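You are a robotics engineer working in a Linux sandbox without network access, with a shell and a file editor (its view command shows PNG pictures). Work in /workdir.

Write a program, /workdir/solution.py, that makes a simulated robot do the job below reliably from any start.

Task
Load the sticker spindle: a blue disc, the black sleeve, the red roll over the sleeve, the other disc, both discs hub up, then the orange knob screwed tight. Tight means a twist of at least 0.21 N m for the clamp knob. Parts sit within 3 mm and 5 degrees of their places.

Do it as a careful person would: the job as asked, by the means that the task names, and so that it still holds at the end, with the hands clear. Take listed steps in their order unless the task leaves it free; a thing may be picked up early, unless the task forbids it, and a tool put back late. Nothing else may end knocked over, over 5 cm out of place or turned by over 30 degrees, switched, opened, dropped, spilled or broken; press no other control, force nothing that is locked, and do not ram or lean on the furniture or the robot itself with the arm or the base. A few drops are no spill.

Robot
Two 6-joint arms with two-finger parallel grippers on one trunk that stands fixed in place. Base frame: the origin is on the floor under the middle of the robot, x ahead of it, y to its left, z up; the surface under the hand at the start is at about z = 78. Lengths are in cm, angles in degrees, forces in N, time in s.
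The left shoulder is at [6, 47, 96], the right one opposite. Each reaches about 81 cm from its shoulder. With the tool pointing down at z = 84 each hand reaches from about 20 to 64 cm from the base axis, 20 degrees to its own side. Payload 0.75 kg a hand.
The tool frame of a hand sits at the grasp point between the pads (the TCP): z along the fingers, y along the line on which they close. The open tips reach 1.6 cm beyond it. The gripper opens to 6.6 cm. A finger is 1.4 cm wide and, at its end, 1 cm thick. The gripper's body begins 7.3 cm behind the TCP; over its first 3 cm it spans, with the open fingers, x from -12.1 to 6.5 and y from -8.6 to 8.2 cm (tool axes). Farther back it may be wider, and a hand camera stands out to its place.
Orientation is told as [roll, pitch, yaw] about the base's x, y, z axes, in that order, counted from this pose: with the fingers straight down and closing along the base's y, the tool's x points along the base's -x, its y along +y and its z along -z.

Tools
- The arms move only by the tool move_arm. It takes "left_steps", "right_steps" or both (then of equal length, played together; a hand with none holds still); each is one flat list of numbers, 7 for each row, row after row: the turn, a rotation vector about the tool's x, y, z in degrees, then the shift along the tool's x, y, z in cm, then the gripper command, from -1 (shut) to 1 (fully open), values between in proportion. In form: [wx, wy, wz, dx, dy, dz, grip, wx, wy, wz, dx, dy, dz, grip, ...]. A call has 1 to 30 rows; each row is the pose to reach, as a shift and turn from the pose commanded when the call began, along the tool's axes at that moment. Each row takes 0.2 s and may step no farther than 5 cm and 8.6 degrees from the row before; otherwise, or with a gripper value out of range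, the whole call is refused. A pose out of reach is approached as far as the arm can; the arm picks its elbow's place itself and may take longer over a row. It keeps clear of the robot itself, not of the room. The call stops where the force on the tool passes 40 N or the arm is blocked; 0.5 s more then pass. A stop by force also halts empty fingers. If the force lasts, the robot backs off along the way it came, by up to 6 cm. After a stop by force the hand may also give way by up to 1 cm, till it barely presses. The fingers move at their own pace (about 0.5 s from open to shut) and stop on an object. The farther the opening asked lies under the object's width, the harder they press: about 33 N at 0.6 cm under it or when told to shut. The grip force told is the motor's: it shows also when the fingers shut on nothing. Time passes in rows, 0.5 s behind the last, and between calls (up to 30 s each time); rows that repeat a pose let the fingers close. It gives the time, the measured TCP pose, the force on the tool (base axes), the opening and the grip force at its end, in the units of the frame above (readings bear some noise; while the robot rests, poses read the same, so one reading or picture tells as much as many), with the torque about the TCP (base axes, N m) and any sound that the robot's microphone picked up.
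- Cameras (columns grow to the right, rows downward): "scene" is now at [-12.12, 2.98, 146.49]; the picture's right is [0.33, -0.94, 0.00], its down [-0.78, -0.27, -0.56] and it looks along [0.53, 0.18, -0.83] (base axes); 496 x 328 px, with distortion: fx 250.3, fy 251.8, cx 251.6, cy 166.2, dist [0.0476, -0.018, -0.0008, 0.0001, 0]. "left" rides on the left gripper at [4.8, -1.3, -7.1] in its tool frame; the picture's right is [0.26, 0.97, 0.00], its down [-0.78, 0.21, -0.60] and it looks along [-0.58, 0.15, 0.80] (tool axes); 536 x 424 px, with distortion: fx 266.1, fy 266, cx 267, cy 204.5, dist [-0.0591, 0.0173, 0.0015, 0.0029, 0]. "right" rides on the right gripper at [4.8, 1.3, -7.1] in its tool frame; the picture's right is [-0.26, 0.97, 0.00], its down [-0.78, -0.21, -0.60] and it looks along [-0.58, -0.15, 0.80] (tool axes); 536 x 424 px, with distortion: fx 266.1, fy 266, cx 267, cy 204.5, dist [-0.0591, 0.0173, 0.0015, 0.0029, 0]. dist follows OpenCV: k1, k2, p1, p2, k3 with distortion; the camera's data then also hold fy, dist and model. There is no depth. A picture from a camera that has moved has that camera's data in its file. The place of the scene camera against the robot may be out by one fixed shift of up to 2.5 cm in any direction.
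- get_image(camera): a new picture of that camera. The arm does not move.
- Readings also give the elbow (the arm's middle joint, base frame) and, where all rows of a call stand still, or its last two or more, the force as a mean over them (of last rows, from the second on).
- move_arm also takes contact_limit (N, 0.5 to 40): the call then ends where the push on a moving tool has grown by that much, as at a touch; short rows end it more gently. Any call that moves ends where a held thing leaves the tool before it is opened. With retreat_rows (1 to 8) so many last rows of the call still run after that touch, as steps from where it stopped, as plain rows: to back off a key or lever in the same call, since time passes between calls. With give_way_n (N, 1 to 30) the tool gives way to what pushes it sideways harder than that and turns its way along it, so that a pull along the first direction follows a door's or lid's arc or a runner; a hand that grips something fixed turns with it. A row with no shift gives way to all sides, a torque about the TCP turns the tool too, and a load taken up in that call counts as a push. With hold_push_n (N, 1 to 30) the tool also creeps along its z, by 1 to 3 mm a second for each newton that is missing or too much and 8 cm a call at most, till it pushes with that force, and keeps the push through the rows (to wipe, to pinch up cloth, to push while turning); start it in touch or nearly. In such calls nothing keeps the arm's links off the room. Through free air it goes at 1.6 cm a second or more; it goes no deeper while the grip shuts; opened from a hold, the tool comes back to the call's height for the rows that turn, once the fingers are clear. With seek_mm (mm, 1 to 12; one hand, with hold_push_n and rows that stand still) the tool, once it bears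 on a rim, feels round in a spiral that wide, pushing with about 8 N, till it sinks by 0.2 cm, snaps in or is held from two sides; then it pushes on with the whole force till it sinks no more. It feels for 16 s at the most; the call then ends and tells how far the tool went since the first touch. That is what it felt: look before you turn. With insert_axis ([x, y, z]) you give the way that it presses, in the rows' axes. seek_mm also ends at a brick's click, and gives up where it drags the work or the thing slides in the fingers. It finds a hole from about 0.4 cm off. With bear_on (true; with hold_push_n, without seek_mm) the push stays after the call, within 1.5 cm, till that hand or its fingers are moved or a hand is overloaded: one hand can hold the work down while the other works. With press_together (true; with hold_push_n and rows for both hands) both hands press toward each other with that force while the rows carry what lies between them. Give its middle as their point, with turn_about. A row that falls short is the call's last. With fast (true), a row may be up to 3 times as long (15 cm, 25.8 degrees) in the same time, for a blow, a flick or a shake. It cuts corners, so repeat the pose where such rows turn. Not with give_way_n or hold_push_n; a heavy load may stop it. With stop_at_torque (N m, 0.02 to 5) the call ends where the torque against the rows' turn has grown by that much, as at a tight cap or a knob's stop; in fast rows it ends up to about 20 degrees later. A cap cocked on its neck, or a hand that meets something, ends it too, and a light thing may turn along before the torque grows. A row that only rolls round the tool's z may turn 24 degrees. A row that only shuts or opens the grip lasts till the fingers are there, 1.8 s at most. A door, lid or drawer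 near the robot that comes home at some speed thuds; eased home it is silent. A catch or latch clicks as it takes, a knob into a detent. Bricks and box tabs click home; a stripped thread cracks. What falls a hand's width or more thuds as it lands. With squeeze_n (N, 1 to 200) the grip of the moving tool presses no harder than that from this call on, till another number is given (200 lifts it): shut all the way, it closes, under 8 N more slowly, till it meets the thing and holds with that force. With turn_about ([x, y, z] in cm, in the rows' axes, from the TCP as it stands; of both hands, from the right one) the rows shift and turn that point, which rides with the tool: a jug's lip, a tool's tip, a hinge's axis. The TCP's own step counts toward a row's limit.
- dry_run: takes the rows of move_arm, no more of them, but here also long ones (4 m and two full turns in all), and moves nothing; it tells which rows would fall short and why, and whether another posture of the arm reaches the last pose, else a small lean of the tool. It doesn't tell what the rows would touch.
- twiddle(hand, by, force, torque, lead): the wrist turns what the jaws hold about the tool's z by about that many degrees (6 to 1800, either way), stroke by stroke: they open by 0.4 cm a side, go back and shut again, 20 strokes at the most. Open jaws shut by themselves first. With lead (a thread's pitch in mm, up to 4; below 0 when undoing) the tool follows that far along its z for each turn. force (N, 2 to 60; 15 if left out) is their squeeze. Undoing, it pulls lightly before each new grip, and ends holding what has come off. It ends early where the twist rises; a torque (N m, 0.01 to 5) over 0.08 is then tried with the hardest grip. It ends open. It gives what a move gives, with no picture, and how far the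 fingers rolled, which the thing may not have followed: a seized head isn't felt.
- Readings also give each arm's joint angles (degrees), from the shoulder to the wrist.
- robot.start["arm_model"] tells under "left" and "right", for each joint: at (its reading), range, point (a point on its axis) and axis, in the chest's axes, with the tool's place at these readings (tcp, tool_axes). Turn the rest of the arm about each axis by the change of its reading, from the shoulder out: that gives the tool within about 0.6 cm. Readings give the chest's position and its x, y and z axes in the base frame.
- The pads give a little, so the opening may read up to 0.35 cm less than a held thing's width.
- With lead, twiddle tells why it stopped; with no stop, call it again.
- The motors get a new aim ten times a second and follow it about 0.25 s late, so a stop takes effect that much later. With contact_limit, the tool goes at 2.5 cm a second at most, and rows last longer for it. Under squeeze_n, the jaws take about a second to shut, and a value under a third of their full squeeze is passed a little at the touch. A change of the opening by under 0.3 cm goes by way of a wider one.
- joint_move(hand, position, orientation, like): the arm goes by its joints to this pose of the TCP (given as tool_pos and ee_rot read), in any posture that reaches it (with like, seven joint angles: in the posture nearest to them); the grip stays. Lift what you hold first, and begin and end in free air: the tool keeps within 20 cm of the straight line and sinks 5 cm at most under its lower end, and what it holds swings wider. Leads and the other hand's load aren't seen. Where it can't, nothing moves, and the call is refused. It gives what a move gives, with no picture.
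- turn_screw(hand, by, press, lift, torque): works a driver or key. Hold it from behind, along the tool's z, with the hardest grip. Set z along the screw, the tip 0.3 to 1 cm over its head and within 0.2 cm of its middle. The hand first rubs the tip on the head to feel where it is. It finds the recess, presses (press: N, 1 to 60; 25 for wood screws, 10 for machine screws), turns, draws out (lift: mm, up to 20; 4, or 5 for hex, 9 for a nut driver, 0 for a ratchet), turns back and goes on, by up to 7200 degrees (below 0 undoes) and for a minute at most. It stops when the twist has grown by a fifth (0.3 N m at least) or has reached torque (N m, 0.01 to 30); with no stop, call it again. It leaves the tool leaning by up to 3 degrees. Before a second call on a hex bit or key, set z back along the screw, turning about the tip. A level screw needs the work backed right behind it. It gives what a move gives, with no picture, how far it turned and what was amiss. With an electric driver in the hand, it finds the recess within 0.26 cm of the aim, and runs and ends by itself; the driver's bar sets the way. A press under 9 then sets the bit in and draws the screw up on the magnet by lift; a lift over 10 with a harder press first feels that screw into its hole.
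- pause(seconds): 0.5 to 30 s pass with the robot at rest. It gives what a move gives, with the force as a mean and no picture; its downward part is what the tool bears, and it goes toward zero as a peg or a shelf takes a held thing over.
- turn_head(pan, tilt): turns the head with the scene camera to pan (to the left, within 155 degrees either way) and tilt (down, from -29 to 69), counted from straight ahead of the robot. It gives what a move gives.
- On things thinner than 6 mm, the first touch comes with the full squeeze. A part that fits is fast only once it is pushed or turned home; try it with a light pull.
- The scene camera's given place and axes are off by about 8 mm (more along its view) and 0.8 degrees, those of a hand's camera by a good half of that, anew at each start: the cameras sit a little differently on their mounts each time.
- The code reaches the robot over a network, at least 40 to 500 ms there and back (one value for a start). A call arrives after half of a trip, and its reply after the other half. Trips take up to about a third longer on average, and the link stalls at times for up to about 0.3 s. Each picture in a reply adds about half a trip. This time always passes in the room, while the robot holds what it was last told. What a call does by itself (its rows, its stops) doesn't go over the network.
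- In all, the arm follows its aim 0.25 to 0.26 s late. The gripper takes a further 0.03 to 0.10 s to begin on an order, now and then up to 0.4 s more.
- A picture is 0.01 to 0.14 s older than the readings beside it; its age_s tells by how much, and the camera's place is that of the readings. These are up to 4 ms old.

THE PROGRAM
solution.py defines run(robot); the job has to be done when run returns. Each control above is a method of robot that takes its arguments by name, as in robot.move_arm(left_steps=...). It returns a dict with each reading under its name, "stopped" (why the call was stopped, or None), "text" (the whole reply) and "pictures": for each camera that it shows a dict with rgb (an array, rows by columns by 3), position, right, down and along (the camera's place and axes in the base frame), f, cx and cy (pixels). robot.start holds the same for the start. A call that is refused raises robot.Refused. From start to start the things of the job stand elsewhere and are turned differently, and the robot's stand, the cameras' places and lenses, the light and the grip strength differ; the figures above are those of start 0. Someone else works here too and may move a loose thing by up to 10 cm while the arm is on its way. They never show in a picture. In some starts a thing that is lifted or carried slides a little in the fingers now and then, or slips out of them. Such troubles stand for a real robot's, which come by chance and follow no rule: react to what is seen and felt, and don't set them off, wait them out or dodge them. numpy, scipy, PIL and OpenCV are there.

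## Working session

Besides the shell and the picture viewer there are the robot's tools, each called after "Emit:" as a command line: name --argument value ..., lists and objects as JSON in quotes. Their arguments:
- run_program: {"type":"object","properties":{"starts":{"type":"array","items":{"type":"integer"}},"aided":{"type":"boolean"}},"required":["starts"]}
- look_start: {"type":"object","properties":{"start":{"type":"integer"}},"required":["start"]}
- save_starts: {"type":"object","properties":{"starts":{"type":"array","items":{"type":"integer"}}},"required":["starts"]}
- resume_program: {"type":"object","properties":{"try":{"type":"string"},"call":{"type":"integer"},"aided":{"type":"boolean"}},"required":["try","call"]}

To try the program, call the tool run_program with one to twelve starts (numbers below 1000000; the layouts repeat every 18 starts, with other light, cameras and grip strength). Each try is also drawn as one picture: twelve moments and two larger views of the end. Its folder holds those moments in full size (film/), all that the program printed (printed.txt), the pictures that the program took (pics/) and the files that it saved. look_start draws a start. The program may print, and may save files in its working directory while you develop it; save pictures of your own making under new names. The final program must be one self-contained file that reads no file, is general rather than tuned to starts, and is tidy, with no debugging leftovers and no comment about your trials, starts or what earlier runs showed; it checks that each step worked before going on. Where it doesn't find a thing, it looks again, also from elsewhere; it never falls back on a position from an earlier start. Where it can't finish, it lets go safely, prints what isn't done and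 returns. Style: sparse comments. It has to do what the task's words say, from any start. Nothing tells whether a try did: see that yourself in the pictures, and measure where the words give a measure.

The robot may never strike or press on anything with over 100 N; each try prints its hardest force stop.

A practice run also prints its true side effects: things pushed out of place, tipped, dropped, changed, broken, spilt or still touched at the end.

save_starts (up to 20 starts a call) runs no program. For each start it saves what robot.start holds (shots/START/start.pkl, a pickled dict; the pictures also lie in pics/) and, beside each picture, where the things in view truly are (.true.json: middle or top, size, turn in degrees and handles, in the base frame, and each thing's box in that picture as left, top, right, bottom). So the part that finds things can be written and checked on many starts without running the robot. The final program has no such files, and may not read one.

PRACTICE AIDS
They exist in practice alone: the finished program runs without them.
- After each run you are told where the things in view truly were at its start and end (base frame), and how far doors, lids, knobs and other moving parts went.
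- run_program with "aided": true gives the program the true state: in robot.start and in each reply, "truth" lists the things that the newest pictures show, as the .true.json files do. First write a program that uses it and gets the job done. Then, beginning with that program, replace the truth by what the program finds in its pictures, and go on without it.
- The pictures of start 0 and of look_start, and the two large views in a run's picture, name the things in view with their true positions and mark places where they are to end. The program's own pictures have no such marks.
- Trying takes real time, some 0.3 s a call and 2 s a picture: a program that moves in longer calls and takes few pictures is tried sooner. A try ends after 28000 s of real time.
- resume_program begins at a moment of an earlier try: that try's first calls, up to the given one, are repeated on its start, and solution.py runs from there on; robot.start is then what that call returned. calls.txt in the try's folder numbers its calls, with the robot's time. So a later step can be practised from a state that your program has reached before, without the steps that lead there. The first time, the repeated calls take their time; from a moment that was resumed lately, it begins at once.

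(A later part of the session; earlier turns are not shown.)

View /workdir/start0/pics/000_scene.png

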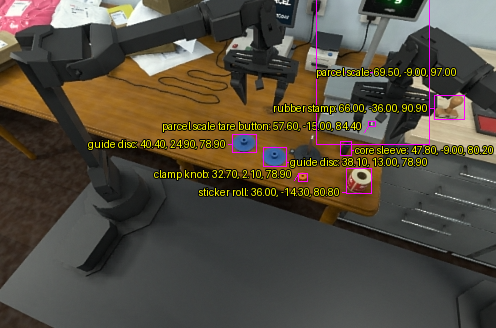

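```bash
cd /workdir && cat dev/rejob.py dev/ev.py dev/show.py dev/zoom.py dev/calls.py dev/replay.py; ls runs; ls runs/014_start40; tail -40 runs/014_start40/trace.txt
```

```text
import sys,pickle,glob,numpy as np,io,contextlib,cv2
def rejob(run,upto=10**9):
    d=glob.glob(f'/workdir/runs/{run}*')[0]
    L=pickle.load(open(d+'/log.pkl','rb')); src=open(d+'/solution.py').read().split('\nimport pickle, time, traceback')[0]
    G={'trace':lambda *a,**k:None}
    class End(Exception): pass
    class R:
        Refused=KeyError; start=L[0][2]; i=0
        def __getattr__(s,n):
            def f(**k):
                R.i+=1
                if R.i>min(upto,len(L)-1): raise End
                assert L[R.i][0]==n,(R.i,n,L[R.i][0]); return L[R.i][2]
            return f
    exec(src,G); job=G['Job'](R())
    try: job.work()
    except (End,G['Trouble']) as e: print('ended',R.i,e)
    return job,G,L
def drawmap(job):
    m=job.map; im=np.zeros(m.wood.shape+(3,),np.uint8); im[m.wood>0]=(30,90,130); im[(m.covered>0)&(m.wood>0)]=(30,160,160); im[(m.covered>0)&(m.wood==0)]=(120,120,120)
    im=cv2.resize(im[::-1,::-1],None,fx=7,fy=7,interpolation=cv2.INTER_NEAREST); f=lambda p:(int((59.5-p[1])*7),int((79.5-p[0])*7))
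    for p in m.cloud(0): cv2.circle(im,f(p),1,(0,0,255),-1)
    for t in job.standing(): cv2.circle(im,f(t.foot),int(7*{'disc':4,'roll':2.8,'spindle':4.4}.get(t.kind,1.3)),(255,255,0) if t.seen else (255,0,255),1)
    return im
if __name__=='__main__':
    ims=[]
    for a in sys.argv[1:]:
        job,G,L=rejob(a.split(':')[0],int(a.split(':')[1])); ims.append(drawmap(job))
        for t in job.standing(): print(t.kind,t.state,t.seen,t.foot.round(1))
    cv2.imwrite('/workdir/dev/z.png',np.hstack(ims))
import sys,glob,re,numpy as np
for d in sorted(glob.glob(f'/workdir/runs/{sys.argv[1]}*'),key=lambda s:int(s.split('start')[-1])):
    out=[]
    for l in open(d+'/trace.txt'):
        m=re.match(r'\[(\d+) (\d+)\] in hand (\w+) q (\S+) cover (\S+) \[(.*?)\] \[(.*?)\] \[(.*?)\] gap (\S+)',l)
        if m:
            v=np.array(m[7].split(),float); t=np.array(m[8].split(),float)
            if np.linalg.norm(v)>.25 or float(m[4])<.7 or np.linalg.norm(t)>3.5: out.append(f'{m[1]}:{m[3]} q{m[4]} d={v.tolist()} t={t[1]} gap {m[9]}')
        elif re.search('AGAIN|PRINT|SOUND|felt|cinch',l) or 'route' in l and 'None' not in l: out.append(re.sub(r'\s+',' ',re.sub(r'^\[(\d+) \d+\]',r'\1:',l))[:100])
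    seats=re.findall(r'seat \w+ \[.*? (\S+)\s*\]',open(d+'/trace.txt').read())
    print('==',d.split('/')[-1],'seats',*seats); print('   '+' | '.join(out))
import sys,pickle,cv2,numpy as np
run=sys.argv[1]; import glob; d=glob.glob(f'/workdir/runs/{run}*')[0]
L=pickle.load(open(d+'/log.pkl','rb')); F=pickle.load(open(d+'/fits.pkl','rb')); ims=[]
ids=[int(a) for a in sys.argv[2:]]; k=1 if len(ids)>4 else 1.5
for i in ids:
    while not L[i][2].get('pictures'): i+=1
    p=list(L[i][2]['pictures'].values())[0]; im=np.zeros((424,536,3),np.uint8); a=p['rgb'][:424,:536,::-1]; im[:a.shape[0],:a.shape[1]]=(255*(a/255.)**.8)
    im=cv2.resize(im,None,fx=k,fy=k,interpolation=cv2.INTER_CUBIC)
    for n,name,P,T,U in F:
        if n==i:
            for q,u in zip(P,U):
                if np.abs(q).max()<2000: cv2.circle(im,tuple(np.rint((q+.5)*k-.5).astype(int)),1,(0,255,0) if u else (0,0,255),-1)
    cv2.putText(im,str(i),(4,20),0,.7,(0,255,255),2); ims.append(im)
c=3 if len(ids)>4 else 2
while len(ims)%c: ims.append(ims[0]*0)
cv2.imwrite('/workdir/dev/z.png',np.vstack([np.hstack(ims[i:i+c]) for i in range(0,len(ims),c)]))
import sys,pickle,cv2,numpy as np,glob
# zoom.py run:call[:kind] ...   close-up round the last fit of each picture, raw and overlaid
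ims=[];cache={}
for a in sys.argv[1:]:
    run,i,*kind=a.split(':'); i=int(i); d=glob.glob(f'/workdir/runs/{run}*')[0]
    if d not in cache: cache={d:(pickle.load(open(d+'/log.pkl','rb')),pickle.load(open(d+'/fits.pkl','rb')))}
    L,F=cache[d]
    while not L[i][2].get('pictures'): i+=1
    rgb=list(L[i][2]['pictures'].values())[0]['rgb']
    n,name,P,T,U=[f for f in F if f[0]==i and (not kind or f[1]==kind[0])][-1]
    c=(P.min(0)+P.max(0))/2; h=(P.max(0)-P.min(0)).max()*.68; S=400; k=S/2/h
    M=np.array([[k,0,S/2-k*c[0]],[0,k,S/2-k*c[1]]],np.float32)
    im=cv2.warpAffine(np.ascontiguousarray((255*(rgb[...,::-1]/255.)**.7).astype(np.uint8)),M,(S,S),flags=cv2.INTER_CUBIC)
    for q,t,u in zip(P,T,U):
        cv2.circle(im,tuple(np.rint(M@[*q,1]).astype(int)),1,(0,255,0) if u and np.linalg.norm(q-t)<1.1 else (255,0,255),-1)
    cv2.putText(im,a,(4,20),0,.6,(0,255,255),1); ims.append(im)
while len(ims)%4: ims.append(ims[0]*0)
cv2.imwrite('/workdir/dev/z.png',np.vstack([np.hstack(ims[i:i+4]) for i in range(0,len(ims),4)]))
import sys,pickle,glob,numpy as np
d=glob.glob(f'/workdir/runs/{sys.argv[1]}*')[0]; L=pickle.load(open(d+'/log.pkl','rb'))
np.set_printoptions(precision=2,suppress=True,linewidth=200)
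for i in range(int(sys.argv[2]),min(len(L),int(sys.argv[3])+1)):
    n,k,o=L[i]
    if n!='move_arm': print(i,n,k); continue
    h='left' if 'left_steps' in k else 'right'; r=np.array(k[h+'_steps']).reshape(-1,7)
    print(i,'%.0f'%o['time_s'],h[0],len(r),r[-1],{a:b for a,b in k.items() if 'steps' not in a} or '',o[h+'_tool_pos'],o[h+'_ee_rot'],'F',o[h+'_wrist_force'],'T',o[h+'_ft_torque'],o[h+'_finger_gap'],o[h+'_grasp_force'],(o['stopped'] or '')[:60],[v for kk,v in o.items() if 'sound' in kk] or '')
import sys,pickle,glob,numpy as np,io,contextlib
# replays a try with its own solution.py; dumps every good fit with its picture
def replay(d):
    L=pickle.load(open(d+'/log.pkl','rb')); src=open(d+'/solution.py').read().split('\nimport pickle, time, traceback')[0]
    G={}; out=[]
    class R:
        Refused=KeyError; start=L[0][2]; i=0
        def __getattr__(s,n):
            def f(**k):
                R.i+=1; assert L[R.i][0]==n,(R.i,n,L[R.i][0]); return L[R.i][2]
            return f
    def trace(*a,fit=None,view=None):
        if fit is None or fit.quality<.7: return
        fr=sys._getframe(1).f_locals; job=fr['self']; th=fr.get('thing') or fr['part']; arm=fr['arm']
        i=R.i
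        while not L[i][2].get('pictures'): i-=1
        inhand=a[0]=='in hand'
        out.append(dict(call=i,kind=th.kind,state=th.state,inhand=inhand,q=view.q.copy(),arm=arm,gap=arm.gap,thing=th,place=None if th.place is None else th.index,origin=fit.origin,axes=fit.axes,vp=view.p.copy(),vR=view.R.copy(),pic=list(L[i][2]['pictures'].values())[0],blind=view.blind.copy(),job=job))
    G['trace']=trace; exec(src,G)
    with contextlib.redirect_stdout(io.StringIO()):
        try: G['run'](R())
        except (AssertionError,IndexError) as e: print(e,file=sys.stderr)
    for o in out:
        arm,job=o.pop('arm'),o.pop('job'); o.pop('thing')
        p,Rc,_,tp,tR=arm.camera(o['q'])
        if o['inhand']: o['origin']=tp+tR@o['origin']; o['axes']=tR@o['axes']
        else: o['origin']=p+Rc@o['vR'].T@(o['origin']-o['vp']); o['axes']=Rc@o['vR'].T@o['axes']
        o.update(vp=p,vR=Rc,tp=tp,tR=tR,table=job.table,spindle=job.spindle.foot,foot=job.survey.x[o['place']] if o['place'] is not None else None,run=d.split('/')[-1])
    return out
if __name__=='__main__':
    A=[]
    for r in sys.argv[2:]:
        for d in glob.glob(f'/workdir/runs/{r}*'): o=replay(d); print(d,len(o)); A+=o
    pickle.dump(A,open(sys.argv[1],'wb'))
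002_start1
003_start0
004_start0
004_start3
005_start0
006_start0
006_start3
007_start0
009_start0
010_start0
011_start0
012_start0
013_start14
013_start5
013_start7
013_start9
014_start37
014_start38
014_start39
014_start40
014_start42
014_start44
014_start46
014_start47
014_start48
014_start49
014_start51
014_start52
calls.txt
film
film.png
fits.pkl
log.pkl
pics
printed.txt
solution.py
trace.txt
[255 394] left disc lost q 0.48 cover 0.61 [15.89 -3.91 -0.01]
[255 394] left knob loose q 0.58 cover 1.00 [-0.01  0.39 -0.22]
[255 394] left knob loose q 0.60 cover 1.00 [-0.05  0.4  -0.18]
[262 404] right disc fitted q 1.00 cover 0.50 [-0.03  0.   -0.03]
[262 404] right sleeve fitted q 1.00 cover 0.29 [-0.08 -0.02  0.04]
[262 404] right roll fitted q 0.93 cover 0.85 [-0.06 -0.02 -0.08]
[262 404] right knob loose q 0.44 cover 1.00 [-0.21  0.33  0.01]
[262 404] right knob loose q 0.44 cover 1.00 [-0.21  0.33  0.01]
[264 407] right disc fitted q 0.94 cover 0.24 [0.06 0.08 0.03]
[264 407] right sleeve fitted q 0.83 cover 0.29 [ 0.01 -0.01  0.16]
[264 407] right roll fitted q 0.88 cover 0.69 [ 0.09 -0.   -0.06]
[264 407] right knob loose q 0.45 cover 1.00 [-0.17  0.36  0.03]
[264 407] right knob loose q 0.45 cover 1.00 [-0.17  0.37  0.02]
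[267 414] left disc fitted q 0.98 cover 0.54 [0.01 0.02 0.02]
[267 414] left sleeve fitted q 1.00 cover 0.29 [-0.02 -0.01  0.02]
[267 414] left roll fitted q 0.93 cover 0.95 [-0.01 -0.07 -0.02]
[267 414] left knob loose q 0.52 cover 1.00 [ 0.13  0.24 -0.19]
[267 414] left knob loose q 0.52 cover 1.00 [ 0.08  0.27 -0.13]
[269 417] left disc fitted q 1.00 cover 0.39 [-0.01  0.03 -0.05]
[269 417] left roll fitted q 0.95 cover 0.63 [-0.05 -0.01  0.  ]
[269 417] left disc lost q 0.44 cover 0.91 [  8.51 -13.87   0.2 ]
[269 417] left knob loose q 0.51 cover 1.00 [-0.14  0.25 -0.04]
[269 417] left knob loose q 0.51 cover 1.00 [-0.15  0.27 -0.  ]
[272 422] right disc fitted q 0.95 cover 0.54 [ 0.02 -0.01 -0.02]
[272 422] right sleeve fitted q 0.94 cover 0.29 [0.03 0.06 0.02]
[272 422] right roll fitted q 0.92 cover 0.95 [-0.01 -0.02  0.01]
[272 422] right knob loose q 0.41 cover 1.00 [-0.14  0.31  0.04]
[272 422] right knob loose q 0.42 cover 1.00 [-0.1   0.37 -0.01]
[274 425] right disc fitted q 0.98 cover 0.54 [-0.04  0.03 -0.08]
[274 425] right sleeve fitted q 0.94 cover 0.29 [-0.03 -0.01  0.06]
[274 425] right roll fitted q 0.90 cover 0.84 [-0.03 -0.02 -0.05]
[277 430] left knob loose q 0.60 cover 1.00 [ 0.02  0.07 -0.21]
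[277 430] left knob loose q 0.60 cover 1.00 [-0.03  0.12 -0.15]
[282 438] right disc fitted q 1.00 cover 0.21 [-0.07 -0.03 -0.  ]
[282 438] right knob loose q 0.38 cover 1.00 [-0.24  0.27  0.04]
[282 438] right knob loose q 0.38 cover 1.00 [-0.21  0.32  0.01]
[282 438] right knob loose q 0.13 cover 0.64 [-5.91 -3.87  0.02]
[284 441] right disc fitted q 0.95 cover 0.26 [-0.12 -0.09  0.03]
[284 441] PRINT Stopped: the disc was not found
[285 444] PRINT Not done: the disc is not fitted, the knob is not fitted, the knob is not tight
```

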